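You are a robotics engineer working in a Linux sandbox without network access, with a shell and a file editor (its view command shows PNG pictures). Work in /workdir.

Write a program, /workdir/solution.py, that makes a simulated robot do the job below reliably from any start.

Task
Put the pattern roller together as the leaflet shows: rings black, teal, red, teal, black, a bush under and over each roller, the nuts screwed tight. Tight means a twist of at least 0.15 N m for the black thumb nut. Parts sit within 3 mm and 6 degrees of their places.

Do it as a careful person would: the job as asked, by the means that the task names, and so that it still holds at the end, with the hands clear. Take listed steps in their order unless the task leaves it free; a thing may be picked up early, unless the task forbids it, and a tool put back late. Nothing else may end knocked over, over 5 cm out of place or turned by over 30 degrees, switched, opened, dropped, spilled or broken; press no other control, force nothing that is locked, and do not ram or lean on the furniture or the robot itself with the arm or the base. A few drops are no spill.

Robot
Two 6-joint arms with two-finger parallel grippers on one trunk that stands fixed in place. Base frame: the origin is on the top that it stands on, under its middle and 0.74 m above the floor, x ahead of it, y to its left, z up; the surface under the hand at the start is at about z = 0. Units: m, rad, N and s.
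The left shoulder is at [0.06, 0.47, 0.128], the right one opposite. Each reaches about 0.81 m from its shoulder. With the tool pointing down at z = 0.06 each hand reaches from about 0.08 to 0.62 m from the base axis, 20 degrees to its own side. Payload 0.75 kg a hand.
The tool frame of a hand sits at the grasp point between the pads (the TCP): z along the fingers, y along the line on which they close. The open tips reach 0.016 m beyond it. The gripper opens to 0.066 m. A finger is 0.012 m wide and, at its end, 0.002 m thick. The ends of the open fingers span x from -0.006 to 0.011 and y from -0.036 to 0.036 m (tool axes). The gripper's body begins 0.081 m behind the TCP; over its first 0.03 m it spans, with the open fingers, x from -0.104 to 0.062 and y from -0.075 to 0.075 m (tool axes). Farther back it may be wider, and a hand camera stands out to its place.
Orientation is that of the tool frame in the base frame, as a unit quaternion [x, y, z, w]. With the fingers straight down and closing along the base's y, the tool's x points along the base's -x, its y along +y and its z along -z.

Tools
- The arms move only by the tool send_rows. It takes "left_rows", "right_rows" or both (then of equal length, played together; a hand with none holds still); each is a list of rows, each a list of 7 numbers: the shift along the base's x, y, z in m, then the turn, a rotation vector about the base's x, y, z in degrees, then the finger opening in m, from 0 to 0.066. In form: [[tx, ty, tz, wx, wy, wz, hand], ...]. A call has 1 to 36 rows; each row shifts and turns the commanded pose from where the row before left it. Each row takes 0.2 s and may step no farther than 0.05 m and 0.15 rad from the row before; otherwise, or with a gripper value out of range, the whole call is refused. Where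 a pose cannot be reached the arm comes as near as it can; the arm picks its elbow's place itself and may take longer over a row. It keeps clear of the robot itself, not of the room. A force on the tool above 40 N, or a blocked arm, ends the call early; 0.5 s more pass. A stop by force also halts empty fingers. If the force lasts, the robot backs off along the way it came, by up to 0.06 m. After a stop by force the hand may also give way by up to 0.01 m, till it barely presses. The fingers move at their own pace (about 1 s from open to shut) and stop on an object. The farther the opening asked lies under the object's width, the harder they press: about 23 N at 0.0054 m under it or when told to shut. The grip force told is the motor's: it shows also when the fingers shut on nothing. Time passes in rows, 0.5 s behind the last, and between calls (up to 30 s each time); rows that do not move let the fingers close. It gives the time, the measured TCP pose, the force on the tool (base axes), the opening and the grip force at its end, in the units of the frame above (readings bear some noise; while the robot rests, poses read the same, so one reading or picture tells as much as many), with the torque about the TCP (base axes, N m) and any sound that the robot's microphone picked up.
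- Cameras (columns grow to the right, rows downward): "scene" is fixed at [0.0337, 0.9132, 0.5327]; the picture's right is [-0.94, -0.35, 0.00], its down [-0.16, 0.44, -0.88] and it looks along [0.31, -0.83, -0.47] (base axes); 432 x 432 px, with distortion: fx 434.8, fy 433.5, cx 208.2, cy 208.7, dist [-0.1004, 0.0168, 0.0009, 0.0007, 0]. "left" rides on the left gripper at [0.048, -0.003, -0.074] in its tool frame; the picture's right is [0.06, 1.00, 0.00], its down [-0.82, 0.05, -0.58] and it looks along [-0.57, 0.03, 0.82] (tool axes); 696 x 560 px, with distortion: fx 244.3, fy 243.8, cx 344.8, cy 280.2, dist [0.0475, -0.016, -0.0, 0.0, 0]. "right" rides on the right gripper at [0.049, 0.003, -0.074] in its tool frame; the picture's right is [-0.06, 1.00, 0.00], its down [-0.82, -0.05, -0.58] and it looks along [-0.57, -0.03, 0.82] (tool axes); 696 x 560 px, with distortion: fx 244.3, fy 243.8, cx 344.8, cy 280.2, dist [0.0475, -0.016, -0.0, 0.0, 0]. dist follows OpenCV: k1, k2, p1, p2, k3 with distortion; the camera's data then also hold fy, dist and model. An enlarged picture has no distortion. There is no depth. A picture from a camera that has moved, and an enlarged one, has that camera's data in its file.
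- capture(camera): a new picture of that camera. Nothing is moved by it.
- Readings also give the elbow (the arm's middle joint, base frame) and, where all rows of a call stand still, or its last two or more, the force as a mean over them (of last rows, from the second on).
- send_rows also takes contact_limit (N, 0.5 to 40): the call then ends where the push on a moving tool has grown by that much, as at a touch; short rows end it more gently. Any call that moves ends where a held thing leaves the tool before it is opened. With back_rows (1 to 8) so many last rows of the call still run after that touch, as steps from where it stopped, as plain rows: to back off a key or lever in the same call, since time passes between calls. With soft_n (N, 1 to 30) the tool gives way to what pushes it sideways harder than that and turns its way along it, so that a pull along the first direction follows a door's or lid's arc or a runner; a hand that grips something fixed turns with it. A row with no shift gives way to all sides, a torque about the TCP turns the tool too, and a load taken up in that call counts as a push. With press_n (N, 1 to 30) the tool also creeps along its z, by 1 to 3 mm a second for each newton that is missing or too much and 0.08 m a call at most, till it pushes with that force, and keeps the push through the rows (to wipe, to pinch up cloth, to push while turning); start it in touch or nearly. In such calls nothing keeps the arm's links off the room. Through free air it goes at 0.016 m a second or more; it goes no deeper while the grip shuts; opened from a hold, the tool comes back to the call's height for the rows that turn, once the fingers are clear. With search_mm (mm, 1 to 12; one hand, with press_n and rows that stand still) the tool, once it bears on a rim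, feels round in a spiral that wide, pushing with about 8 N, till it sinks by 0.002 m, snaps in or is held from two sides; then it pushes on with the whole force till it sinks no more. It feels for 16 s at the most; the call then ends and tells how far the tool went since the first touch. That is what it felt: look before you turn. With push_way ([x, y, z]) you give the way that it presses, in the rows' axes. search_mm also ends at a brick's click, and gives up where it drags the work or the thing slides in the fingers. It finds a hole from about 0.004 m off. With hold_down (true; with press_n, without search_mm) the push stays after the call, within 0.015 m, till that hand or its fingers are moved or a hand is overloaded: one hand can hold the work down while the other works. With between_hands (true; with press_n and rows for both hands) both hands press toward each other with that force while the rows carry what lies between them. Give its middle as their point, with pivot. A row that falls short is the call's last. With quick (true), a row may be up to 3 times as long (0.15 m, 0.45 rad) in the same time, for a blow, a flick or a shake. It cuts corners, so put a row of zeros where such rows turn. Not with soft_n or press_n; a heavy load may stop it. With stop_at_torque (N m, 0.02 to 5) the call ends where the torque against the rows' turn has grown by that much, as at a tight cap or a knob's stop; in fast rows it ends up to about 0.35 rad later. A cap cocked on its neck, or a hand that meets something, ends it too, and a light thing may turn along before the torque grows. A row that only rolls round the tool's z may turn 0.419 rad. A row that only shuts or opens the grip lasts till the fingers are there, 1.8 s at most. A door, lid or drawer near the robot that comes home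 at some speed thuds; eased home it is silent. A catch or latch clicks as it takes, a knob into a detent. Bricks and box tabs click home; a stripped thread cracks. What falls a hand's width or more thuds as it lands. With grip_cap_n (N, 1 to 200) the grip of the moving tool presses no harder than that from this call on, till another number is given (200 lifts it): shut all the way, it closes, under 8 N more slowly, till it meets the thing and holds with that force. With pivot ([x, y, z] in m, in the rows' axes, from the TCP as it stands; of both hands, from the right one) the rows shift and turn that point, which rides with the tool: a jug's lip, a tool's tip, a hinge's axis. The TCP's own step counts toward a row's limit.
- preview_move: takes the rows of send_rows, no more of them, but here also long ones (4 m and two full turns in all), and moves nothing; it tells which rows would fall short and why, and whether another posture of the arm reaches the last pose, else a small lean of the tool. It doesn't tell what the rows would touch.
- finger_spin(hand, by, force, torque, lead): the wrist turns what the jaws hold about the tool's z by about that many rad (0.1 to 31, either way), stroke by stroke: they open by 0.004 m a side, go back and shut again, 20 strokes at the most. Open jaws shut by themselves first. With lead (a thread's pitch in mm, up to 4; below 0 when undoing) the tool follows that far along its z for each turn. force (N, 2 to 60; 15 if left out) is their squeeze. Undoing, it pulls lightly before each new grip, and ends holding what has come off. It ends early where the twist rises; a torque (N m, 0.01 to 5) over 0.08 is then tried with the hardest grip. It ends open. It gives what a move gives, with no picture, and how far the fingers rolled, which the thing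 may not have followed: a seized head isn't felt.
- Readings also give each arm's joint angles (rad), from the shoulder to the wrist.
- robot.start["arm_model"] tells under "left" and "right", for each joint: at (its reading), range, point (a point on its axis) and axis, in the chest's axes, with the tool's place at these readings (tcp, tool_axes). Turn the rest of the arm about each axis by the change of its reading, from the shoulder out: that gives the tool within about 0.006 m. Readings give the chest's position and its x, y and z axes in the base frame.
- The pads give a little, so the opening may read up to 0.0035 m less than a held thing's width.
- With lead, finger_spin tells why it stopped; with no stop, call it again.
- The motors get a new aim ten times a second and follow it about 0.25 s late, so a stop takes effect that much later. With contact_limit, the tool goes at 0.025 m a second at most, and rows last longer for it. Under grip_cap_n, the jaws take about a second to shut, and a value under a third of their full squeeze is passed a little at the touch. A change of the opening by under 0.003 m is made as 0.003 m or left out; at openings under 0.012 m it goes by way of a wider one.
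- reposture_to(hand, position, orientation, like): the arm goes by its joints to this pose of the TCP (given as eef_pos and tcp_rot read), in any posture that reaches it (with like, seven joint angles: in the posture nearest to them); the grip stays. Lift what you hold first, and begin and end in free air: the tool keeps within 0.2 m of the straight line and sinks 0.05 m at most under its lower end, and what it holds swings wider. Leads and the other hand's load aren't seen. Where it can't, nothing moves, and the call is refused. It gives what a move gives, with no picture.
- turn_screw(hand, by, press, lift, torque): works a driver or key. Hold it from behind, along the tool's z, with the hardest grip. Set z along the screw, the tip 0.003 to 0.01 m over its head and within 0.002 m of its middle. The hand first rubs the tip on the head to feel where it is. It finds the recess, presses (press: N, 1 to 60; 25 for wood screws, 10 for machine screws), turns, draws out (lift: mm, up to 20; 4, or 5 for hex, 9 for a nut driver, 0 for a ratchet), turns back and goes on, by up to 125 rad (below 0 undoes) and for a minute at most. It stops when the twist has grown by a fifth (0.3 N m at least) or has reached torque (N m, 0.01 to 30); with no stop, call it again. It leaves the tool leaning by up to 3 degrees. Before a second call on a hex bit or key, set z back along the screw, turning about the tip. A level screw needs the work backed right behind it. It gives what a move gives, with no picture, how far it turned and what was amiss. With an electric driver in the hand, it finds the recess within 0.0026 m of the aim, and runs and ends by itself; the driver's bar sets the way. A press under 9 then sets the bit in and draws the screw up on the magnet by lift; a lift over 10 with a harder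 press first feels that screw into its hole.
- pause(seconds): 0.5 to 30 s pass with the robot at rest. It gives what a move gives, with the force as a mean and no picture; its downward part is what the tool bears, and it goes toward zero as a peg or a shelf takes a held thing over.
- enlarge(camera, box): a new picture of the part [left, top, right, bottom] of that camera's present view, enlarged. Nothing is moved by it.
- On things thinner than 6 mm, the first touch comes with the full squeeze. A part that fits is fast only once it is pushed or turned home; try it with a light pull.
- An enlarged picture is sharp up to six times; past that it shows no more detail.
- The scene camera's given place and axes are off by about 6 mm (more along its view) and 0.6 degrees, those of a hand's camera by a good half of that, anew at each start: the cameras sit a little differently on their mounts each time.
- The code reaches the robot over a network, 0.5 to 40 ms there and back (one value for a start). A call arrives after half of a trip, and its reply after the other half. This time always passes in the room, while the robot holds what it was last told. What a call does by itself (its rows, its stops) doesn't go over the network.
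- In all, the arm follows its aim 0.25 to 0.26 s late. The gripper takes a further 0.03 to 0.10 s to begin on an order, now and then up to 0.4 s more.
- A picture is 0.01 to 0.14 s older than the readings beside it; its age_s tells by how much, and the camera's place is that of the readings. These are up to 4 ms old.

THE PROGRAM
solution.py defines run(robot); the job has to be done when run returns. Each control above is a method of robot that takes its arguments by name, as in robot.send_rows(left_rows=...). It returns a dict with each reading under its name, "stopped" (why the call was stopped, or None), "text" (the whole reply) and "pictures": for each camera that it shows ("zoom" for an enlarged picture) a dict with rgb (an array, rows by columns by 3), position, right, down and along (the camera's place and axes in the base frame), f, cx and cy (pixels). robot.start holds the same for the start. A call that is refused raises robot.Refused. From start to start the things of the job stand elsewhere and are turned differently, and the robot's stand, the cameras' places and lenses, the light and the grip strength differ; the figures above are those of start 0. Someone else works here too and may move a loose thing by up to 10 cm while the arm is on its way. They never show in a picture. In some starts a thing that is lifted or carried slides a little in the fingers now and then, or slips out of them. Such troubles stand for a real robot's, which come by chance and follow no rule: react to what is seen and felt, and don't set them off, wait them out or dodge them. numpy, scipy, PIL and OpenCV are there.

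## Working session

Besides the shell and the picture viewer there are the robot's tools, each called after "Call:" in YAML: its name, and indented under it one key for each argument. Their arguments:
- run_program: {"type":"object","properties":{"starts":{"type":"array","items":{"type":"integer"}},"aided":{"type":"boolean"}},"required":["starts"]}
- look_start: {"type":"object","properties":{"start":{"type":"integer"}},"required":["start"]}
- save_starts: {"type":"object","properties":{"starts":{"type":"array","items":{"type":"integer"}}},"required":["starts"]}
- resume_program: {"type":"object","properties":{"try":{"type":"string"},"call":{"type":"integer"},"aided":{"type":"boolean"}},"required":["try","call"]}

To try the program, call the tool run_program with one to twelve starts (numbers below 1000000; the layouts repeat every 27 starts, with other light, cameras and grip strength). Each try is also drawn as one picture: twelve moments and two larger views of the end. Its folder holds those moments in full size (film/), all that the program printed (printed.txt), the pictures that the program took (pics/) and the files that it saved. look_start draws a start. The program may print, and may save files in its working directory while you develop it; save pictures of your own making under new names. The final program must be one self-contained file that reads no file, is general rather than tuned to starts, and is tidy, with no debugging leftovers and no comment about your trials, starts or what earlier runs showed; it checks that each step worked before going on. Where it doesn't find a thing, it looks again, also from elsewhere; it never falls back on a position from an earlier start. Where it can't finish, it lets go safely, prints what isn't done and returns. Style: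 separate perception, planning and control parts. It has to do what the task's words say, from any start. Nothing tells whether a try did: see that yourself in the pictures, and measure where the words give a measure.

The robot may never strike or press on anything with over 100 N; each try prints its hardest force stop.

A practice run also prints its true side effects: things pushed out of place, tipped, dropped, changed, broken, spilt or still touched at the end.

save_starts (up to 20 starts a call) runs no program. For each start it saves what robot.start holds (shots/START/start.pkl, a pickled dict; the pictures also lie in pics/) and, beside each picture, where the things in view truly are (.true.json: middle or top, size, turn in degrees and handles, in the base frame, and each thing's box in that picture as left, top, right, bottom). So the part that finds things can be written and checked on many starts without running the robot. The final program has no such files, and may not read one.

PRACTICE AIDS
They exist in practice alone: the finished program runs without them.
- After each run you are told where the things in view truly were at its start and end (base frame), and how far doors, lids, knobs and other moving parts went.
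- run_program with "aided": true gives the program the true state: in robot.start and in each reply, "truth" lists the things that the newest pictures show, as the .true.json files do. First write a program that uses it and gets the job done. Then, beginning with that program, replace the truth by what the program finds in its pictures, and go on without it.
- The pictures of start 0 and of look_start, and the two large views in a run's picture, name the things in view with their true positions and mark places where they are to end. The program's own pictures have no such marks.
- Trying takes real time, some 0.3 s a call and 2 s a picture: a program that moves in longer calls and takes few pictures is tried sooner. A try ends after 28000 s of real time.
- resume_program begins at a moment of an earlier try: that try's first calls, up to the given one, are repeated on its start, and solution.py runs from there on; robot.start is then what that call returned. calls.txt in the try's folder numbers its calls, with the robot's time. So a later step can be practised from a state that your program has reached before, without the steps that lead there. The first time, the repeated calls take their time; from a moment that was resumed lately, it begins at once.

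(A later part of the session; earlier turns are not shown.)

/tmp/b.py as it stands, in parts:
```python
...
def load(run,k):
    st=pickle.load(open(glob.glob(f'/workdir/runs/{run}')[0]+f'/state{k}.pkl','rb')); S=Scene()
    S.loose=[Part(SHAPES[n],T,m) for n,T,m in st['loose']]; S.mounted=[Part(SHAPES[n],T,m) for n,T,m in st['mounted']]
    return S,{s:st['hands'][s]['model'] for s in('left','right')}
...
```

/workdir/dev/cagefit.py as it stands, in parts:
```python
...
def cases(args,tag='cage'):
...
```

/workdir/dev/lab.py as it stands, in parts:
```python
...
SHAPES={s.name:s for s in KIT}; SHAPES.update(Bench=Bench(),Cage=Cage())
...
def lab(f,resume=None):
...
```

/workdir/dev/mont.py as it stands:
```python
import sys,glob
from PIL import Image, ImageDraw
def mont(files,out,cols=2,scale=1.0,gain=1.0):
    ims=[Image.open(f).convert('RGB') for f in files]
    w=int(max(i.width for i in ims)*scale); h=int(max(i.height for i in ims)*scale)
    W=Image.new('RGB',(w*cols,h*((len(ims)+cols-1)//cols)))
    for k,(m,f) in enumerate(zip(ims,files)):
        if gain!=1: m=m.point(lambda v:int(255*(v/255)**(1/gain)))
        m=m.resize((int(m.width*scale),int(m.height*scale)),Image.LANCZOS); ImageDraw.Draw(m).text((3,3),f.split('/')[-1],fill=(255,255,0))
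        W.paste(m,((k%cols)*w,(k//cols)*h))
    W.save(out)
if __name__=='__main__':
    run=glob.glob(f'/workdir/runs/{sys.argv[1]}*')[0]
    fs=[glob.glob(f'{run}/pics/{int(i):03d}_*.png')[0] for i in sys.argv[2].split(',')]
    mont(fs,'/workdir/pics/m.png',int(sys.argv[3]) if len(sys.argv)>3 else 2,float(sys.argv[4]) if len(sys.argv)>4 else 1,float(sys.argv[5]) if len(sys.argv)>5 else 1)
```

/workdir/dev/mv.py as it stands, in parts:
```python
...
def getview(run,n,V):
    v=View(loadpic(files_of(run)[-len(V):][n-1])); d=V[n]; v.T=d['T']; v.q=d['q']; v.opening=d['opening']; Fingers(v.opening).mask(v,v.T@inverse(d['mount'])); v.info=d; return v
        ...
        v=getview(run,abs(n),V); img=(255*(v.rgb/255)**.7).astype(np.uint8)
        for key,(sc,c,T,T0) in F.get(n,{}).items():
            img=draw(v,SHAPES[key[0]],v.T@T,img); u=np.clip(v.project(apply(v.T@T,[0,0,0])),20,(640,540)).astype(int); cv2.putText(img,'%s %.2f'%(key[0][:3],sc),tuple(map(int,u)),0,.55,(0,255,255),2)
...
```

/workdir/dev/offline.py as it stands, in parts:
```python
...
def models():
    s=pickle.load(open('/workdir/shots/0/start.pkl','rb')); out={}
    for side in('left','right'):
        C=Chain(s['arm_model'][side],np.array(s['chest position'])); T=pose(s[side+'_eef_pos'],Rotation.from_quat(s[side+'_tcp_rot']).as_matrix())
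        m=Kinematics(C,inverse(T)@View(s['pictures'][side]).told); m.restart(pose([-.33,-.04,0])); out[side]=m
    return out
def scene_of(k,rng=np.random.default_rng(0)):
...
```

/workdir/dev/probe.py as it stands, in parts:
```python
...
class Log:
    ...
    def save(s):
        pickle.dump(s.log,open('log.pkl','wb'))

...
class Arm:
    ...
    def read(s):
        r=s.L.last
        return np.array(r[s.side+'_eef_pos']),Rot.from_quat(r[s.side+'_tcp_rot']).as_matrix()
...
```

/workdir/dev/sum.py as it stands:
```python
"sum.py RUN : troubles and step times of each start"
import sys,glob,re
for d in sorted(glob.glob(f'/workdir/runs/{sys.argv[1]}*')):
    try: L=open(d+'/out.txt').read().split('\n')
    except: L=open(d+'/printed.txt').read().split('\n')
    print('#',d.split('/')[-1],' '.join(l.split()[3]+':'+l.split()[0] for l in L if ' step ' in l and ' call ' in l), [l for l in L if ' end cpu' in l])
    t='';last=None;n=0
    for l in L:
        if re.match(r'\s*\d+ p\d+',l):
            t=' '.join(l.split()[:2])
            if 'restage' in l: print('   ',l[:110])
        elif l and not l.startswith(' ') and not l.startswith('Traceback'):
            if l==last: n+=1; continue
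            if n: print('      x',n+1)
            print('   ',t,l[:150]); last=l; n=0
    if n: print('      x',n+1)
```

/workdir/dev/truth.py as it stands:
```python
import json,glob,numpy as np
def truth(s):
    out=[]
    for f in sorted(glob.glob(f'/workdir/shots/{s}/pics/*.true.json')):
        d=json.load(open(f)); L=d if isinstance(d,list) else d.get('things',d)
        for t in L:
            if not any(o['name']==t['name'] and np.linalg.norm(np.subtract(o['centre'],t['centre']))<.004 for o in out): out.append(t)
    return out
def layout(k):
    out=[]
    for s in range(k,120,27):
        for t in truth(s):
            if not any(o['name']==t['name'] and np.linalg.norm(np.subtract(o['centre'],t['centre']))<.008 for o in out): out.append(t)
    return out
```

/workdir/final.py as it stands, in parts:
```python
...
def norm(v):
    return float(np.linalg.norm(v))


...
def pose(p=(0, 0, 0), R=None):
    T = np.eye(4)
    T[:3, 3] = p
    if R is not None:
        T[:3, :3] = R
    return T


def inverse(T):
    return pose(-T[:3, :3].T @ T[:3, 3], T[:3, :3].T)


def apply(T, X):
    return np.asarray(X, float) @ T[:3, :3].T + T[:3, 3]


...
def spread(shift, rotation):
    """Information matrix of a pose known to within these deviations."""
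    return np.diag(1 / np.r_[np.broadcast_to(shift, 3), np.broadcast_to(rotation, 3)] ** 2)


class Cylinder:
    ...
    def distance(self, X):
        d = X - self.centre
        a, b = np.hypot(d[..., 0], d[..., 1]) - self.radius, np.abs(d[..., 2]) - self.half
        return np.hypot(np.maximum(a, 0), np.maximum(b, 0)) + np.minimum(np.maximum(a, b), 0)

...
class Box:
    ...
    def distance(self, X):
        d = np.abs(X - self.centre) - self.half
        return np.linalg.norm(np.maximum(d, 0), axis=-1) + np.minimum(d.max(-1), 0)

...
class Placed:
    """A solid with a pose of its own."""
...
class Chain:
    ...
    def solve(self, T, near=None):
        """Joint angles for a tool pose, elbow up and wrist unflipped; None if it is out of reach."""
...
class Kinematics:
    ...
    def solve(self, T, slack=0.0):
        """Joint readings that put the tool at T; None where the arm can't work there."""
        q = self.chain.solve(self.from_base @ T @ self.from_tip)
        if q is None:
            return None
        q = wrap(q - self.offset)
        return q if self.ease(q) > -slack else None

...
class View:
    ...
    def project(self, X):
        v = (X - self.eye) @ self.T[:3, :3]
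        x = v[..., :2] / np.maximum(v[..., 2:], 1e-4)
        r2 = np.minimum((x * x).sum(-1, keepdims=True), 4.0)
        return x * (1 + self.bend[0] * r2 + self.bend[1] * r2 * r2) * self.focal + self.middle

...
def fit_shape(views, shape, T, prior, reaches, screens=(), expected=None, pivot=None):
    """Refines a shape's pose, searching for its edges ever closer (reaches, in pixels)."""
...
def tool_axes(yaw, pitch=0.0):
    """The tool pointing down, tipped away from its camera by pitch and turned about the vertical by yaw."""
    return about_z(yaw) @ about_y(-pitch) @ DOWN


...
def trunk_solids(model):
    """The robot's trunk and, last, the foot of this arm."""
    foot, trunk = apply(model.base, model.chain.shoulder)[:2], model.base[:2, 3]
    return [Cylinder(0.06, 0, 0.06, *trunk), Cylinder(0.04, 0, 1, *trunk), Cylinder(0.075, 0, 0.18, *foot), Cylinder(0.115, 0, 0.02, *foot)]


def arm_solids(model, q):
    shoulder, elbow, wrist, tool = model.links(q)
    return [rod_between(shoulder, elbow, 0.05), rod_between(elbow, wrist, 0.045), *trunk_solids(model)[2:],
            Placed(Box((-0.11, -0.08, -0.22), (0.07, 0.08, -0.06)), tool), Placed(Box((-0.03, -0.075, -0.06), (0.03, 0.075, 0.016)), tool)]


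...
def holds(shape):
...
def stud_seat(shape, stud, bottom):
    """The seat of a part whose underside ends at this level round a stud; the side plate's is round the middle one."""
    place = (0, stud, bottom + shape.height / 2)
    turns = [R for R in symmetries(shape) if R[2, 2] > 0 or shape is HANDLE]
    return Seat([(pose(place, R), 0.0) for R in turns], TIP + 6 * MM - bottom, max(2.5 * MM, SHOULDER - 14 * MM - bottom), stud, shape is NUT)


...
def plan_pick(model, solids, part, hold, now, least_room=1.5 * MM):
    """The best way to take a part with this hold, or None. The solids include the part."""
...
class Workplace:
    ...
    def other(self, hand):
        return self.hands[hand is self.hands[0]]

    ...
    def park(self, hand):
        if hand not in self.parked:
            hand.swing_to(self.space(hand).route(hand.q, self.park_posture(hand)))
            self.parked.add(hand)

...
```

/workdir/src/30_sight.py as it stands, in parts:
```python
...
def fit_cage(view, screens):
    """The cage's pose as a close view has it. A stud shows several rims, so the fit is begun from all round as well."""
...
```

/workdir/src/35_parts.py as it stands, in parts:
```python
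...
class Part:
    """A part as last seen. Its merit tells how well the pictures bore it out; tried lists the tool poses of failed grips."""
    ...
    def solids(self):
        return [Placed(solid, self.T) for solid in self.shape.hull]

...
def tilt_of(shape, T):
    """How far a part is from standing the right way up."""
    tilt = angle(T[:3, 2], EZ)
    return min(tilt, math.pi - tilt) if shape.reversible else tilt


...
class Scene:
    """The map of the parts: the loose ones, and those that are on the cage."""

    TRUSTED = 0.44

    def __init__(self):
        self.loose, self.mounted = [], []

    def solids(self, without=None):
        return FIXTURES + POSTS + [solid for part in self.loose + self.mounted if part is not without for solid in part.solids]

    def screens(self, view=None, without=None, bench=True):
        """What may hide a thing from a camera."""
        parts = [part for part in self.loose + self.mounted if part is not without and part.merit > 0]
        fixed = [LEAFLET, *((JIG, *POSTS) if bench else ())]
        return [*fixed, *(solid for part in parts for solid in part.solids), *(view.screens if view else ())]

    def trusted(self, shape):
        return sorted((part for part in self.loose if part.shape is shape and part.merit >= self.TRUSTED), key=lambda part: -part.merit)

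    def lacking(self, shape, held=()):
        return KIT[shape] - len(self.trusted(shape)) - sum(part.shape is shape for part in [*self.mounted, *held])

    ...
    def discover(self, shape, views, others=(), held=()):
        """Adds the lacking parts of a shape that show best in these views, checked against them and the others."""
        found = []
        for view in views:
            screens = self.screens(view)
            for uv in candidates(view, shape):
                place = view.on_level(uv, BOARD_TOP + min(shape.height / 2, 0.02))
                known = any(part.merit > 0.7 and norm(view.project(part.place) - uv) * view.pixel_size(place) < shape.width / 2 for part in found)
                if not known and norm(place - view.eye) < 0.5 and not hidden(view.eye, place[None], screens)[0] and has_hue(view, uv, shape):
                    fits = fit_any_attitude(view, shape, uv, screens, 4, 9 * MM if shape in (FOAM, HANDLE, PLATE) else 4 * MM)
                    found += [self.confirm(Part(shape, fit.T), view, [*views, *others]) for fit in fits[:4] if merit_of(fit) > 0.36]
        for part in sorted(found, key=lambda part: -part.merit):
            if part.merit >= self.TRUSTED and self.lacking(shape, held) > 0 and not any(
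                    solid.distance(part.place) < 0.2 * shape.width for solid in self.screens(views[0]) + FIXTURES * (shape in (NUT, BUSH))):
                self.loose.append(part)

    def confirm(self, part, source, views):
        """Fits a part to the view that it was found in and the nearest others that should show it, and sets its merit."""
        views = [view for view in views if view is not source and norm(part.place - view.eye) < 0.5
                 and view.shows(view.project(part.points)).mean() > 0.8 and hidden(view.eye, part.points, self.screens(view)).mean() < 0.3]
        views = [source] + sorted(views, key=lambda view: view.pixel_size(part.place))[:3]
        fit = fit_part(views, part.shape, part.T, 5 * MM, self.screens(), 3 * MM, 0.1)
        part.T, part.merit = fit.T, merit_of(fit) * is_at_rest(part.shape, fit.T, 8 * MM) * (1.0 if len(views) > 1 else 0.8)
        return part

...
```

```bash
cd /workdir; cat > /tmp/t.py <<'E'
import sys; sys.path.insert(0,'/workdir/dev')
from cagefit import *
for kk in (12,13,14):
 for run,k,n,v,sc,w in cases(['031']):
  if k==kk:
    f=fit_cage(v,sc.screens(v,bench=False)); tip=np.array([0,STEPS[k][1],TIP]); off=(apply(f.T,tip)-tip)*1e3
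    pl=[p for p in sc.mounted if p.shape is PLATE][0]
    g=fit_shape([v],PLATE,pl.T,spread(3*MM,0.004),[13,7,4,3],[s for s in sc.screens(v,pl,bench=False)]+STUDS)
    top=tip-7*MM*EZ; o=(apply(g.T@inverse(pl.T),top)-top)*1e3
    print(run[-3:],k,'eye',(v.eye-tip)*1e3,'cage',off,'plate %.2f'%g.score,g.count,o,gap(pl.T,g.T)[3:]/DEG)
E
python /tmp/t.py; grep -n -B12 -A12 "left the tool" runs/031_start141/out.txt | cut -c1-170
```

```text
136 12 eye [ 25.3  15.1 107.8] cage [-0.2 -0.7  0.8] plate 0.80 187 [0.8 0.2 0.6] [0.3 0.  0.4]
136 12 eye [ 26.9  14.4 104.9] cage [-0.5 -0.7  1.2] plate 0.79 183 [-0.1 -1.3  0.6] [ 0.3 -0.1  0.4]
140 12 eye [ 21.8  10.  101.2] cage [-0.6 -0.9  1.1] plate 0.82 170 [-1.2 -1.   0.9] [ 0.2 -0.  -0. ]
141 12 eye [ 24.5  15.2 110. ] cage [-0.9 -1.5  0.9] plate 0.79 183 [-1.5 -1.9  0.6] [0.2 0.  0. ]
143 12 eye [ 23.4  14.9 101.8] cage [-0.1 -1.1  0.6] plate 0.85 179 [-0.6 -1.1  0.4] [0.3 0.  0.3]
145 12 eye [ 28.9  18.2 105.6] cage [-0.5 -0.9  0.1] plate 0.76 178 [-0.8 -1.5 -0.3] [ 0.3 -0.   0.1]
149 12 eye [ 26.8  17.2 112.3] cage [-0.9 -1.3  0.6] plate 0.80 166 [-1.4 -1.   0.3] [ 0.2  0.  -0.1]
152 12 eye [ 18.7  10.8 106.6] cage [-0.9 -1.6  0.5] plate 0.82 182 [-0.9 -1.8  0.8] [ 0.2 -0.   0.3]
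153 12 eye [ 29.2  14.6 107.7] cage [-0.7 -0.6  0.4] plate 0.83 167 [-0.8 -0.5  0.1] [ 0.3 -0.   0.3]
157 12 eye [ 23.8  11.8 104.2] cage [-0.5 -1.3  0.9] plate 0.81 182 [-0.  -1.9  0.8] [ 0.2 -0.1  0.1]
160 12 eye [ 18.6  13.  108.6] cage [-0.7 -1.8  0.8] plate 0.79 183 [-1.2 -1.7  0.7] [-0. -0. -0.]
136 13 eye [  1.5 -24.4 105. ] cage [0.3 0.1 0.3] plate 0.77 137 [0.5 0.4 1.8] [-0.  -0.  -0.5]
140 13 eye [  2.6 -29.5 105.4] cage [0.  0.7 0.6] plate 0.80 128 [0.2 0.6 1.8] [ 0.2  0.  -0.1]
141 13 eye [  2.8 -23.6  95.6] cage [-0.1  0.7  0.2] plate 0.71 120 [-0.1  0.8  0.8] [ 0.1 -0.  -0.2]
143 13 eye [  0.6 -31.5 104.6] cage [-0.5  0.3  0.3] plate 0.75 135 [-0.5  0.5  1. ] [ 0.1 -0.  -0.2]
145 13 eye [  1.2 -29.8  99.9] cage [-0.2  0.3  0.1] plate 0.69 148 [0.4 0.  0.7] [ 0.   0.  -0.2]
149 13 eye [  2.5 -31.8 109.4] cage [-0.2  0.4 -0. ] plate 0.75 143 [0.2 0.5 1.5] [ 0.  -0.  -0.4]
152 13 eye [  3.2 -33.7  99.7] cage [0.  0.9 0.5] plate 0.69 146 [0.2 0.3 1.3] [ 0.1 -0.  -0.2]
153 13 eye [ 10.6 -26.8 110.1] cage [-0.   0.3  0.4] plate 0.80 141 [0.3 0.5 1.6] [-0.  -0.  -0.5]
157 13 eye [  6.3 -23.  107.4] cage [-0.1  0.3  0.6] plate 0.75 143 [ 0.2 -0.1  1.8] [ 0.2 -0.  -0.3]
160 13 eye [  3.3 -32.6 105.1] cage [-0.3  0.5  0.1] plate 0.78 136 [-0.1  0.5  1.6] [ 0.2  0.  -0.1]
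136 14 eye [ -0.2 -26.5 103.4] cage [-0.3  1.1  0.8] plate 0.84 108 [-0.5  0.6  0.7] [-0.3 -0.  -0.2]
140 14 eye [  6.7 -28.8 101.7] cage [-0.3  1.6  0.9] plate 0.95 102 [-0.1  0.6  0.7] [-0.1  0.  -0.2]
141 14 eye [ -0.6 -21.3  90.2] cage [-0.2  0.9  0.7] plate 0.81 108 [-0.3  0.5  0.3] [-0.2 -0.   0.6]
143 14 eye [  4.9 -27.5  98.9] cage [-0.8  1.2  0.7] plate 0.89 111 [-0.8  0.6  0.5] [-0.1 -0.   0.5]
145 14 eye [  3.7 -30.2 104.1] cage [-0.4  1.3  0.4] plate 0.84 116 [0.1 0.3 0.1] [-0.2  0.  -0.4]
149 14 eye [  2.3 -33.  111.5] cage [-0.5  1.4  0.8] plate 0.87 110 [-0.6  0.4  0.5] [-0.2 -0.  -0.3]
152 14 eye [  5.3 -32.8  97.2] cage [-0.5  1.5  0.9] plate 0.88 100 [-0.4  0.   0.2] [-0.2 -0.  -0.2]
153 14 eye [  3.8 -30.4 108.7] cage [-0.6  1.2  0.8] plate 0.90 112 [-0.9  0.9  0.3] [-0.4  0.  -0.5]
157 14 eye [  2.2 -29.2 101.5] cage [-0.3  1.   0.7] plate 0.87 107 [-0.4  0.3  0.4] [-0.3  0.  -0.4]
160 14 eye [  4.3 -30.9 103.2] cage [-0.3  1.4  0.7] plate 0.88 104 [-0.1 -0.   0.5] [-0.2 -0.  -0.1]
204- 582 p98 down [-1.1  0.6  7.3] [3.7, -3.5, 1.4]
205- 587 p98 down [0.4 0.2 3.3] [6.8, -11.8, 3.4]
206- 588 p98 seat [0.1 0.3 3. ] [7.8, -11.5, 3.5] 0.000
207- 590 p98 left [0.5 1.1 4.2]
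208- 590 p99 seated 0.77 229 [ 0.2 -0.2  1.7] [-0.5 -0.  -0. ]
209- 590 p99 == handle square post
210- 590 p99 step 10 call 368 cpu 63
211- 599 p101 examine handle [(0.88, 2)] [ -64.5 -256.3   72.3]
212- 599 p101 plan right 0.25 [-0.5  0.  -0.9] 0.036 0.037
213- 605 p102 before 0.81 453 [-0.4  0.   0.5] [-0.3 -0.3  0.1]
214- 611 p102 at part [-1.  0. -1.]
215- 612 p102 grip 23.20 32.60
216:handle, square post: the right arm was held up: stopped in row 6 (right hand): the held thing left the tool; the commanded pose is now the measured one
217- 626 p105 examine handle [(0.76, 1)] [ -65.3 -255.7   71.4]
218- 626 p105 plan right 0.23 [-0.5  0.  -0.9] 0.036 0.037
219- 631 p106 before 0.81 455 [-0.2 -0.5  1.1] [0.3 0.  0.1]
220- 636 p106 at part [-0.6 -1.2  3.3]
221- 637 p106 grip 23.20 32.80
222- 639 p107 held 0.74 380 [-1.   0.1  0.9] [ 0.1 -0.3  0.4]
223- 644 p109 held 0.76 384 [ 0.1 -0.  -0.2] [ 0.  -0.1 -0.1]
224- 644 p109 cage 0.74 62 [ 0.1 -0.7  1. ] [-0.   0.2 -0. ]
225- 655 p109 settled 1.00 [-0.1  0.1 -0.1]
226- 656 p109 down [-1.1 -1.4  1. ] [8.2, 21.0, 8.3]
227- 658 p109 down [-0.8 -0.3  2.1] [7.8, 19.6, 7.8]
228- 659 p109 seat [-0.5 -0.1  2.6] [6.3, 17.8, 6.3] 78.14
```

```bash
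cd /workdir; grep -m30 -E "seated|seat |down|isn't" runs/031_start139/out.txt | head -14 | cut -c1-120; python dev/mv.py 031_start139 38,40,42 3 0.66; sed -n '1,/== white bush end/p' runs/031_start158/out.txt | cut -c1-200 | head -50
```

```text
white bush, end rod: the white bush isn't where it was
 153 p26 down [-0.2  0.1  0.4] [2.1, -2.0, 4.7]
 154 p26 down [0.3 1.  0.7] [0.8, -1.5, 4.4]
 155 p26 seat [ 0.4  0.9 -0.1] [1.2, -1.8, 4.5] 76.73
 157 p26 seat [0.6 0.7 0.2] [0.6, -1.1, 3.9] 51.66
 158 p26 seat [0.1 1.1 0.5] [1.0, -1.6, 4.9] 26.82
 159 p26 seat [ 0.   1.8 -1.3] [0.2, 1.2, 3.0] 2.32
 160 p26 seat [-0.1  1.5 -0.8] [0.1, -1.0, 4.0] 0.000
 165 p27 seated 0.000 12 [0. 0. 0.] [0. 0. 0.]
 173 p29 seated 0.28 145 [-0.2  0.6  0.9] [-0.1  0.4 -0. ]
 176 p31 seated 0.30 140 [-0.1  0.8  1.2] [ 0.5  0.5 -0. ]
white bush, end rod: the white bush isn't on its seat
 203 p37 down [ 0.4 -0.8  0.5] [1.0, -2.3, 3.9]
 205 p37 down [ 0.4 -0.3  0.5] [1.8, -2.6, 4.3]
   foam roller (6,-206,63 t0 m0.66)
   red ring (-143,194,33 t1 m0.73)
   teal ring (-65,171,20 t3 m0.76) (-78,34,21 t0 m0.72)
   side plate (126,-0,27 t3 m0.80)
   handle (-65,-258,71 t2 m0.73)
   black ring (66,261,19 t1 m0.78) (51,157,19 t1 m0.72)
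   white bush (-1,339,19 t2 m0.74) (66,362,19 t1 m0.72) (165,386,19 t4 m0.69) (70,11,18 t2 m0.66)
   thumb nut (37,-282,23 t10 m0.89) (101,-418,24 t3 m0.83) (8,-490,9 t85 m0.54)
 125 p22 examine black ring [(0.54, 5), (0.51, 5), (0.08, 90), (0.07, 86), (0.07, 87)] [ 51.1 157.4  22. ]
 129 p24 examine black ring [(0.75, 0), (0.75, 0), (0.75, 0), (0.1, 90), (0.08, 84)] [ 50.5 156.9  22.5]
 129 p24 restage left (0, 0.0) True [-120.   -80.    20.5] 0.070 [-0.2  0.  -1. ]
 135 p25 before 0.73 555 [ 0.1 -0.1  0.1] [0.1 0.4 3. ]
 138 p25 at part [ 0.2 -0.   0.1]
 139 p25 grip 51.80 22.80
 140 p26 held 0.74 454 [-0.4  0.1  1. ] [ 0.2 -0.2  0.4]
 146 p28 held 0.82 458 [ 0.  -0.  -0.1] [0.2 0.  1.4]
 152 p28 left [ 2.4  0.9 -1.2]
 152 p28 == white bush end rod
```

View /workdir/pics/m.png

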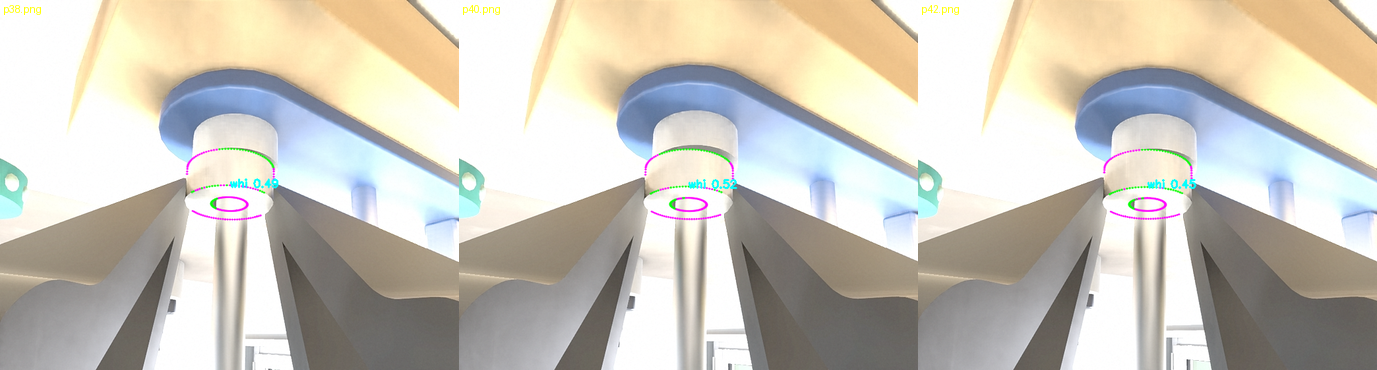

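```bash
cd /workdir; python dev/sum.py 031_start158 | head; grep -n -m1 "no teal" runs/031_start158/out.txt; sed -n '/== black ring end/,/no teal/p' runs/031_start158/out.txt | grep -vE " seat | down " | cut -c1-160 | head -50; python - <<'E'
import json,glob
d=json.load(open(glob.glob('/workdir/shots/23/pics/*scene*.true.json')[0]))
for t in d['things']:
    if 'ring' in t['name']: print(t['name'],[round(x*1e3) for x in (t['centre'][0]-.33,t['centre'][1]-.04,t['centre'][2])],t['tilt'])
E
```

```text
# 031_start158 0:152 1:195 2:245 3:296 4:339 5:380 ['1021 p203 end cpu 82']
     129 p24 restage left (0, 0.0) True [-120.   -80.    20.5] 0.070 [-0.2  0.  -1. ]
    245 p42 black ring, end rod: the black ring isn't where it was
    296 p50 teal ring, end rod: the teal ring isn't where it was
      x 2
    393 p71 teal ring, end rod: no teal ring was found
      x 11
    393 p71 lab.Trouble: the teal ring isn't on the end rod
124:teal ring, end rod: no teal ring was found
 245 p42 == black ring end rod
 245 p42 step 2 call 121 cpu 50
black ring, end rod: the black ring isn't where it was
 256 p45 examine black ring [(0.76, 0), (0.58, 4), (0.1, 87), (0.1, 90), (0.09, 87)] [ 66.3 260.5  22.8]
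 256 p45 plan left 0.26 [-0.5  0.  -0.9] 0.066 0.022
 261 p46 before 0.81 535 [ 0.2  0.3 -0.7] [-0.2 -0.2 -1. ]
 264 p46 at part [-0.1  0.3  0.4]
 265 p46 grip 51.70 22.70
 267 p47 held 0.87 447 [-0.8  0.1  1.4] [0.4 0.2 0.8]
 270 p49 held 0.80 457 [-0.1 -0.   0. ] [ 0.1 -0.1  0.2]
 270 p49 cage 0.75 209 [-0.3 -0.4  1.1] [ 0.3 -0.2  0. ]
 274 p49 settled 0.54 [-0.1 -0.1 -0.1]
 296 p49 left [-0.8 -0.4 -1.5]
 296 p50 seated 0.67 477 [0.4 0.2 3.1] [ 0.2 -0.5 -1.1]
 296 p50 == teal ring end rod
 296 p50 step 3 call 152 cpu 53
teal ring, end rod: the teal ring isn't where it was
 305 p53 examine teal ring [(0.92, 0), (0.92, 0), (0.07, 89), (0.04, 84), (0.04, 84)] [-64.8 170.7  22.2]
 305 p53 plan left 0.30 [-0.5  0.  -0.9] 0.066 0.030
 312 p54 before 0.84 356 [-1.2  0.4  0.3] [ 0.   0.2 -0. ]
 315 p54 at part [-0.7 -0.8 -0.6]
 316 p54 grip 51.80 22.40
 318 p55 held 0.83 297 [-0.9  0.2  0.5] [0.9 0.2 1.5]
 325 p57 held 0.75 303 [ 0.   0.  -0.1] [-0.3 -0.2 -0.3]
 325 p57 cage 0.75 146 [-0.4 -0.9  0.2] [ 0.2 -0.1  0.1]
 326 p57 settled 0.16 [ 0.2 -0.   0. ]
 339 p57 left [ 0.8  0.6 -0.3]
 339 p58 seated 0.76 300 [ 0.6 -0.   0.4] [ 0.1 -0.4  0. ]
 339 p58 == red ring end rod
 339 p58 step 4 call 178 cpu 56
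 346 p60 examine red ring [(0.87, 0), (0.87, 0), (0.86, 0), (0.29, 15), (0.1, 89)] [-142.8  194.    32.3]
 346 p60 plan left 0.12 [ 0.  0. -1.] 0.066 0.030
 349 p61 before 0.74 355 [ 0.3 -0.5 -0.1] [ 0.1  0.2 -0. ]
 354 p61 at part [ 0.   0.  -0.4]
 355 p61 grip 52.20 22.40
 356 p62 held 0.82 292 [0.2 0.1 0.8] [ 0.1 -0.2  2.6]
 362 p64 held 0.79 285 [-0.   0.1  0.1] [-0.4 -0.1  2.7]
 362 p64 cage 0.74 79 [ 0.5 -0.1  0.6] [0.1 0.  0. ]
 368 p64 settled 0.36 [ 0.2 -0.1 -0. ]
 380 p64 left [-0.5  1.2  2.8]
 380 p65 seated 0.78 299 [ 0.2  0.8 -0.2] [-0.1  0.  -0. ]
 380 p65 == teal ring end rod
 380 p65 step 5 call 206 cpu 57
 385 p67 examine teal ring [(0.44, 0), (0.43, 0), (0.1, 87), (0.09, 89), (0.08, 89)] [-107.4  -61.3   22.2]
 389 p69 examine teal ring [(0.42, 0), (0.42, 0), (0.42, 0), (0.12, 81), (0.1, 84)] [-106.2  -60.8   22.4]
 393 p71 examine teal ring [(0.38, 0), (0.38, 0), (0.38, 0), (0.37, 1), (0.07, 84)] [-107.5  -60.    21.8]
teal ring, end rod: the teal ring isn't where it was
teal ring, end rod: no teal ring was found
black stripe ring [66, 260, 21] 0
teal dot ring [-65, 170, 23] 0
red leaf ring [-143, 193, 32] 0
teal dot ring [-78, 34, 23] 0
black stripe ring [51, 156, 21] 0
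```

```bash
cd /workdir; python dev/mv.py 031_start158 -- 2>/dev/null; python dev/mv.py 031_start158 21,23,27,28,43,67 3 0.66
```

```text
Traceback (most recent call last):
  File "/workdir/dev/mv.py", line 15, in <module>
    img=draw(v,SHAPES[key[0]],v.T@T,img); u=np.clip(v.project(apply(v.T@T,[0,0,0])),20,(640,540)).astype(int); cv2.putText(img,'%s %.2f'%(key[0][:3],sc),tuple(map(int,u)),0,.55,(0,255,255),2)
               ~~~~~~^^^^^^^^
KeyError: 'Squeezed'
```

```bash
cd /workdir; sed -i 's/for key,(sc,c,T,T0) in F.get(n,{}).items():/for key,(sc,c,T,T0) in [x for x in F.get(n,{}).items() if x[0][0] in SHAPES]:/' dev/mv.py; python dev/mv.py 031_start158 21,23,27,28,43,67 3 0.66
```

```text
(no output)
```

View /workdir/pics/m.png

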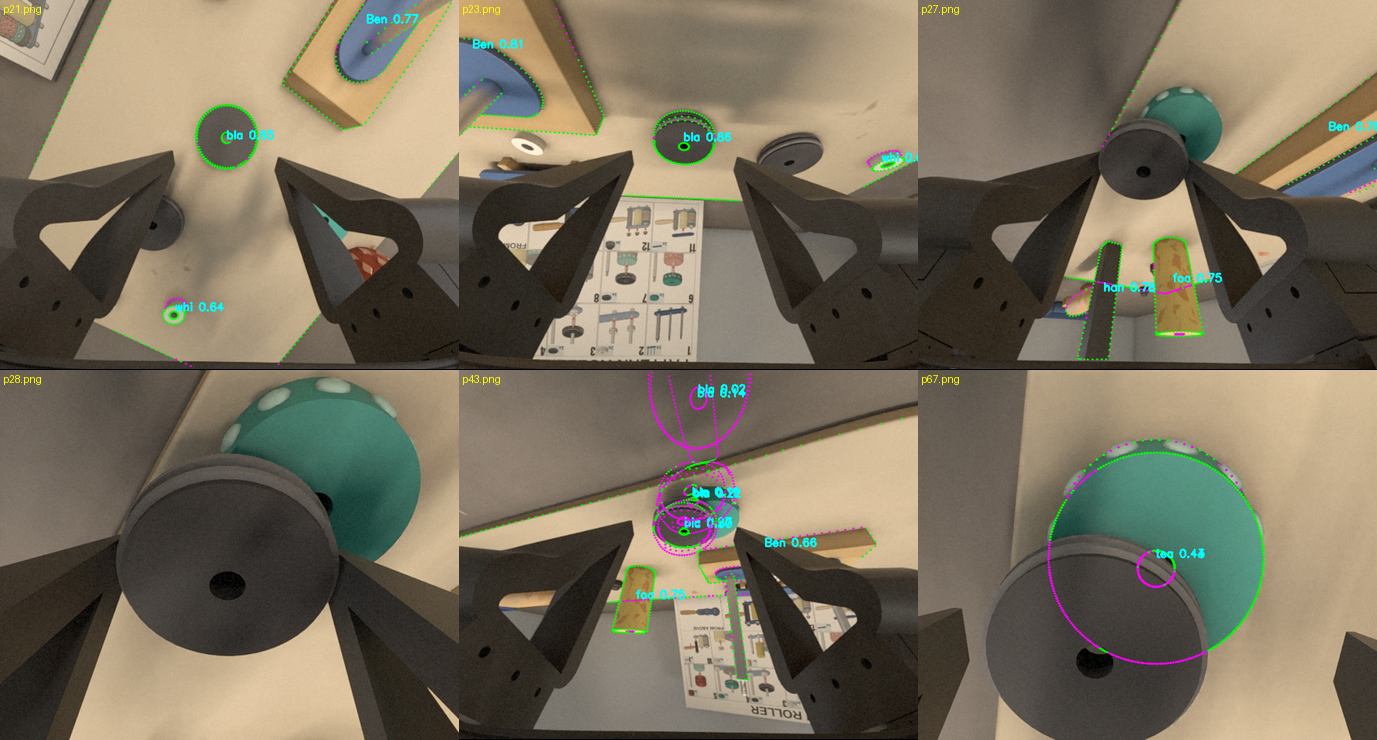

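```bash
cd /workdir; cat dev/offline.py; python - <<'E'
p='src/35_parts.py'; s=open(p).read()
s=s.replace('''    TRUSTED = 0.44
''','''    TRUSTED, BEYOND_DOUBT = 0.44, 0.5
''')
old=s[s.index('        for part in sorted(found, key=lambda part: -part.merit):'):s.index('    def confirm')]
new='''        for part in sorted(found, key=lambda part: -part.merit):
            moved = part.merit >= self.BEYOND_DOUBT and any(norm(part.place - other.place) < 0.125 for other in self.trusted(shape))
            if (moved or (part.merit >= self.TRUSTED and self.lacking(shape, held) > 0)) and not any(
                    solid.distance(part.place) < 0.2 * shape.width for solid in self.screens(views[0]) + FIXTURES * (shape in (NUT, BUSH))):
                self.loose.append(part)

'''
s=s.replace(old,new)
s=s.replace('"""Adds the lacking parts of a shape that show best in these views, checked against them and the others."""',
 '"""Adds the parts of a shape that are lacking, or may have been moved, where they show in these views and the others."""')
open(p,'w').write(s)
E
cat > dev/surplus.py <<'E'
"surplus.py RUN.. : what discover adds from each whole picture, given the map at the step's start"
import sys; sys.path.insert(0,'/workdir/dev')
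from mv import *
t=0;N=0
for run in sorted(d for r in sys.argv[1:] for d in glob.glob(f'/workdir/runs/{r}*')):
    V,F=pickle.load(open(run+'/views.pkl','rb')); marks=[(int(l.split()[1][1:]),int(l.split()[3])) for l in open(run+'/out.txt') if ' step ' in l and ' call ' in l]
    for n in V:
        ks=[k for p,k in marks if p<n]
        if not ks or not any(k[0]=='Bench' for k in F.get(n,{})): continue
        v=getview(run,n,V); d=V[n]; st=pickle.load(open(run+f'/state{ks[-1]}.pkl','rb'))
        T=[x[2] for k,x in F[n].items() if k[0]=='Bench' and x[0]>.5]
        if not T: continue
        v.T=inverse(T[0]); sc=Scene(); sc.mounted=[Part(SHAPES[a],T,m) for a,T,m in st['mounted']]; sc.loose=[Part(SHAPES[a],T,m) for a,T,m in st['loose']]
        m=st['hands'][d['side']]['model']; o=st['hands']['left' if d['side']=='right' else 'right']['model']
        v.screens=trunk_solids(m)+arm_solids(o,o.chain.solve(pose((0.25,math.copysign(0.44,o.chain.shoulder[1]),0.28),DOWN)))
        if d['load']: v.screens+=[Placed(s,v.T@inverse(d['mount'])) for s in Part(SHAPES[d['load'][0]],d['load'][1]).solids]
        c=len(sc.loose); t0=time.process_time()
        for sh in KIT:
            if any(p.shape is sh for p in sc.loose): sc.discover(sh,[v])
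        t+=time.process_time()-t0; N+=1
        for p in sc.loose[c:]: print(run[-3:],'step',ks[-1],'p',n,p.shape.name,p.place*1e3,'t%.0f m%.2f'%(tilt_of(p.shape,p.T)/DEG,p.merit),flush=True)
print(N,t/N)
E
(python dev/surplus.py 031_start13 031_start14 > /tmp/a.txt 2>&1 &  python dev/surplus.py 031_start15 031_start16 >/tmp/b.txt 2>&1; wait); cat /tmp/a.txt /tmp/b.txt | awk '{k=$1" "$3" "$6" "$7; if(c[k]++<2)print}' | head -70
```

```text
import sys; sys.path.insert(0,'/workdir/dev')
from lab import *
from truth import layout
NM={'white bush':BUSH,'red leaf ring':RED_RING,'black thumb nut':NUT,'foam feed roller':FOAM,'black stripe ring':BLACK_RING,'teal dot ring':TEAL_RING,'roller handle':HANDLE,'blue side plate':PLATE}
def models():
    s=pickle.load(open('/workdir/shots/0/start.pkl','rb')); out={}
    for side in('left','right'):
        C=Chain(s['arm_model'][side],np.array(s['chest position'])); T=pose(s[side+'_eef_pos'],Rotation.from_quat(s[side+'_tcp_rot']).as_matrix())
        m=Kinematics(C,inverse(T)@View(s['pictures'][side]).told); m.restart(pose([-.33,-.04,0])); out[side]=m
    return out
def scene_of(k,rng=np.random.default_rng(0)):
    S=Scene(); off=np.array([.344,.026,0]) if k==8 else np.array([.33,.04,0])
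    for t in layout(k):
        if t['name'] not in NM: continue
        sh=NM[t['name']]; c=np.array(t['centre'])-off; tl=t['tilt']
        if sh is HANDLE:
            R=about_z((t['yaw']+90)*DEG)@(about_y(77*DEG) if tl>60 else turn(tl*DEG*EX)); T=pose(c+R@[0,.061,0],R)
        elif tl<3 or tl>177: T=pose(c)
        else:
            b=np.abs(c[:2]-BOARD.centre[:2])-BOARD.half[:2]; o=np.sign(c[:2]-BOARD.centre[:2])*(b==b.max())
            T=pose(c,leaning(math.atan2(o[1],o[0]) if tl<70 else rng.uniform(0,6.28),tl))
        S.loose.append(Part(sh,T))
    return S
STEPS=[(BUSH,END_ROD,41),(BUSH,MIDDLE_ROD,41),(BLACK_RING,END_ROD,50),(TEAL_RING,END_ROD,63),(RED_RING,END_ROD,80),(TEAL_RING,END_ROD,116),(BLACK_RING,END_ROD,133),(FOAM,MIDDLE_ROD,50),(BUSH,END_ROD,146),(BUSH,MIDDLE_ROD,146),(HANDLE,POST,41),(PLATE,0,156)]
if __name__=='__main__':
  M=models(); park={s:M[s].solve(pose([-.08,.42*(1 if s=='left' else -1.1),.27],tool_axes(0))) for s in M}
  for k in map(int,sys.argv[1:]):
    S=scene_of(k); out=''; t0=time.time()
    for sh,stud,b in STEPS:
        seat=stud_seat(sh,stud,b*MM); best=None
        for part in S.trusted(sh):
            for s,m in M.items():
                o='left' if s=='right' else 'right'; oth=arm_solids(M[o],park[o])
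                p=plan_transfer(m,S,oth,part,seat,park[s])
                if p and (best is None or p.cost<best[0].cost): best=(p,part,s,plan_put(m,S.solids(part)+oth,p.hold,seat))
        if best is None: out+=' '+sh.name.upper()+'!!'; part=S.trusted(sh)[0] if S.trusted(sh) else None
        else:
            p,part,s,put=best; a=inverse(p.hold.held)[:3,2]; out+=' %s%s%.0f/%.1f/%.0f'%(sh.name[0],s[0].upper(),math.copysign(angle(a,-EZ),-p.hold.held[0,2])/DEG,p.cost,put.release*1e3)
        if part: S.loose.remove(part); part.T=seat.poses[0][0]; S.mounted.append(part)
    print(k,out,'%.0fs'%(time.time()-t0),flush=True)
136 step 13 p 137 thumb nut [-134.2 -122.6   23.1] t136 m0.65
136 step 13 p 137 thumb nut [-170.8  -89.3   12.3] t91 m0.61
136 step 14 p 170 thumb nut [ 197.2 -398.5   14.4] t51 m0.59
136 step 14 p 170 thumb nut [ 185.8 -394.1   27.7] t49 m0.56
140 step 3 p 45 black ring [ 76.  174.1  20.7] t0 m0.74
140 step 4 p 52 black ring [ 76.6 174.4  20.5] t0 m0.76
140 step 4 p 56 black ring [ 76.6 173.6  21.9] t1 m0.70
141 step 8 p 84 white bush [-29.1 348.8  19.5] t9 m0.70
141 step 8 p 85 white bush [-65.3 316.1  18.9] t10 m0.70
143 step 2 p 49 black ring [   7.6 -211.3   22.3] t1 m0.68
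143 step 2 p 50 black ring [   7.3 -210.4   22.6] t1 m0.62
145 step 3 p 53 foam roller [ -73.6 -210.7   61.4] t1 m0.54
145 step 6 p 80 foam roller [ -76.4 -220.1   59.4] t4 m0.61
145 step 7 p 83 foam roller [ -73.5 -210.1   63. ] t0 m0.62
145 step 7 p 84 foam roller [ -73.4 -209.6   63.1] t0 m0.60
149 step 7 p 74 thumb nut [-146.4 -281.6   29.1] t52 m0.52
149 step 8 p 85 thumb nut [-147.1 -282.6   26.4] t88 m0.50
583 0.8561235616449397
152 step 2 p 35 red ring [-96.1 266.8  30.2] t1 m0.61
152 step 13 p 124 thumb nut [-124.7  -44.2   25.2] t3 m0.79
152 step 13 p 125 thumb nut [-124.8  -43.9   25.5] t1 m0.78
153 step 4 p 54 red ring [  3.7 187.8  31.6] t0 m0.61
153 step 4 p 55 red ring [  3.9 188.1  31.7] t0 m0.55
157 step 13 p 123 thumb nut [ 117.5 -278.1   26.2] t83 m0.74
157 step 13 p 125 thumb nut [ 118.5 -279.5   26. ] t87 m0.58
343 1.039229473204083
```

```bash
cd /workdir; cat > /tmp/t.py <<'E'
import sys; sys.path.insert(0,'/workdir/dev')
from mv import *
tiles=[]
for s,n,X in((149,74,(-146,-281,29)),(149,85,(-147,-282,26)),(136,137,(-150,-105,20)),(136,170,(190,-396,20)),(157,123,(117,-278,26)),(141,85,(-65,316,19))):
    run=f'/workdir/runs/031_start{s}'; V,F=pickle.load(open(run+'/views.pkl','rb')); v=getview(run,n,V)
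    v.T=inverse([x[2] for k,x in F[n].items() if k[0]=='Bench'][0]); c=v.project(np.array(X)*1e-3)
    img=cv2.resize(cv2.getRectSubPix(v.rgb,(110,110),tuple(map(float,c))),None,fx=2,fy=2,interpolation=cv2.INTER_CUBIC); cv2.putText(img,f'{s} {n}',(2,12),0,.4,(255,0,0),1); tiles.append(img)
Image.fromarray(np.hstack(tiles)).save('/workdir/pics/m.png')
E
python /tmp/t.py; cat > /tmp/u.py <<'E'
import sys; sys.path.insert(0,'/workdir/dev')
import lab; ST=lab.STEPS
from offline import *
M=models(); park={s:M[s].solve(pose([-.08,.42*(1 if s=='left' else -1.1),.27],tool_axes(0))) for s in M}
seats=[(shape,stud_seat(shape,stud,bottom)) for shape,stud,bottom in ST]
rollers=[solid for shape,seat in seats if shape in (*RINGS,FOAM) for solid in Part(shape,seat.poses[0][0]).solids]
for k in range(27):
    S=scene_of(k)
    for part in [p for p in S.loose if JIG.distance(p.place)<.08 and p.shape not in(PLATE,HANDLE)]:
        ok=lambda extra,r: any(plan_pick(M[s],S.solids()+extra,part,h,park[s],r*MM) for h in holds(part.shape) for s in M)
        best=next((r for r in(5.9,5,4,3,2,1.5) if ok(rollers,r)),0)
        if best<5.5: print(k,part.shape.name,part.place*1e3,best,next((r for r in(5.9,5,4,3,2,1.5) if ok([],r)),0),flush=True)
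E
python /tmp/u.py
```

```text
1 red ring [-49. 132.  32.] 5 5
3 white bush [84. 48. 19.] 5 5.9
7 teal ring [-106.   19.   23.] 5 5
8 white bush [ 79. -40.  19.] 0 1.5
8 red ring [-97.  20.  32.] 5 5
10 teal ring [-75. 143.  23.] 5 5
11 red ring [-67.  55.  32.] 5 5
12 red ring [-37. 139.  32.] 5 5
15 red ring [-64.  46.  32.] 5 5
16 teal ring [-109.   78.   23.] 5 5
17 teal ring [-84.  79.  23.] 5 5
18 teal ring [-53. 128.  23.] 5 5
20 teal ring [-85.  49.  23.] 5 5
21 teal ring [-97.  29.  23.] 5 5
22 teal ring [-80.  94.  23.] 5 5
23 teal ring [-78.  34.  23.] 5 5
24 teal ring [-78. 132.  23.] 5 5
```

View /workdir/pics/m.png

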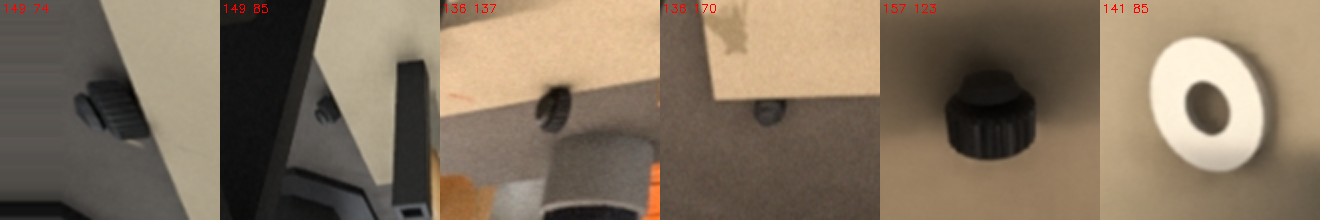

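```bash
cd /workdir; git status 2>/dev/null | head -3; grep -n "BEYOND_DOUBT" src/*.py
```

```text
src/35_parts.py:219:    TRUSTED, BEYOND_DOUBT = 0.44, 0.5
src/35_parts.py:260:            moved = part.merit >= self.BEYOND_DOUBT and any(norm(part.place - other.place) < 0.125 for other in self.trusted(shape))
```

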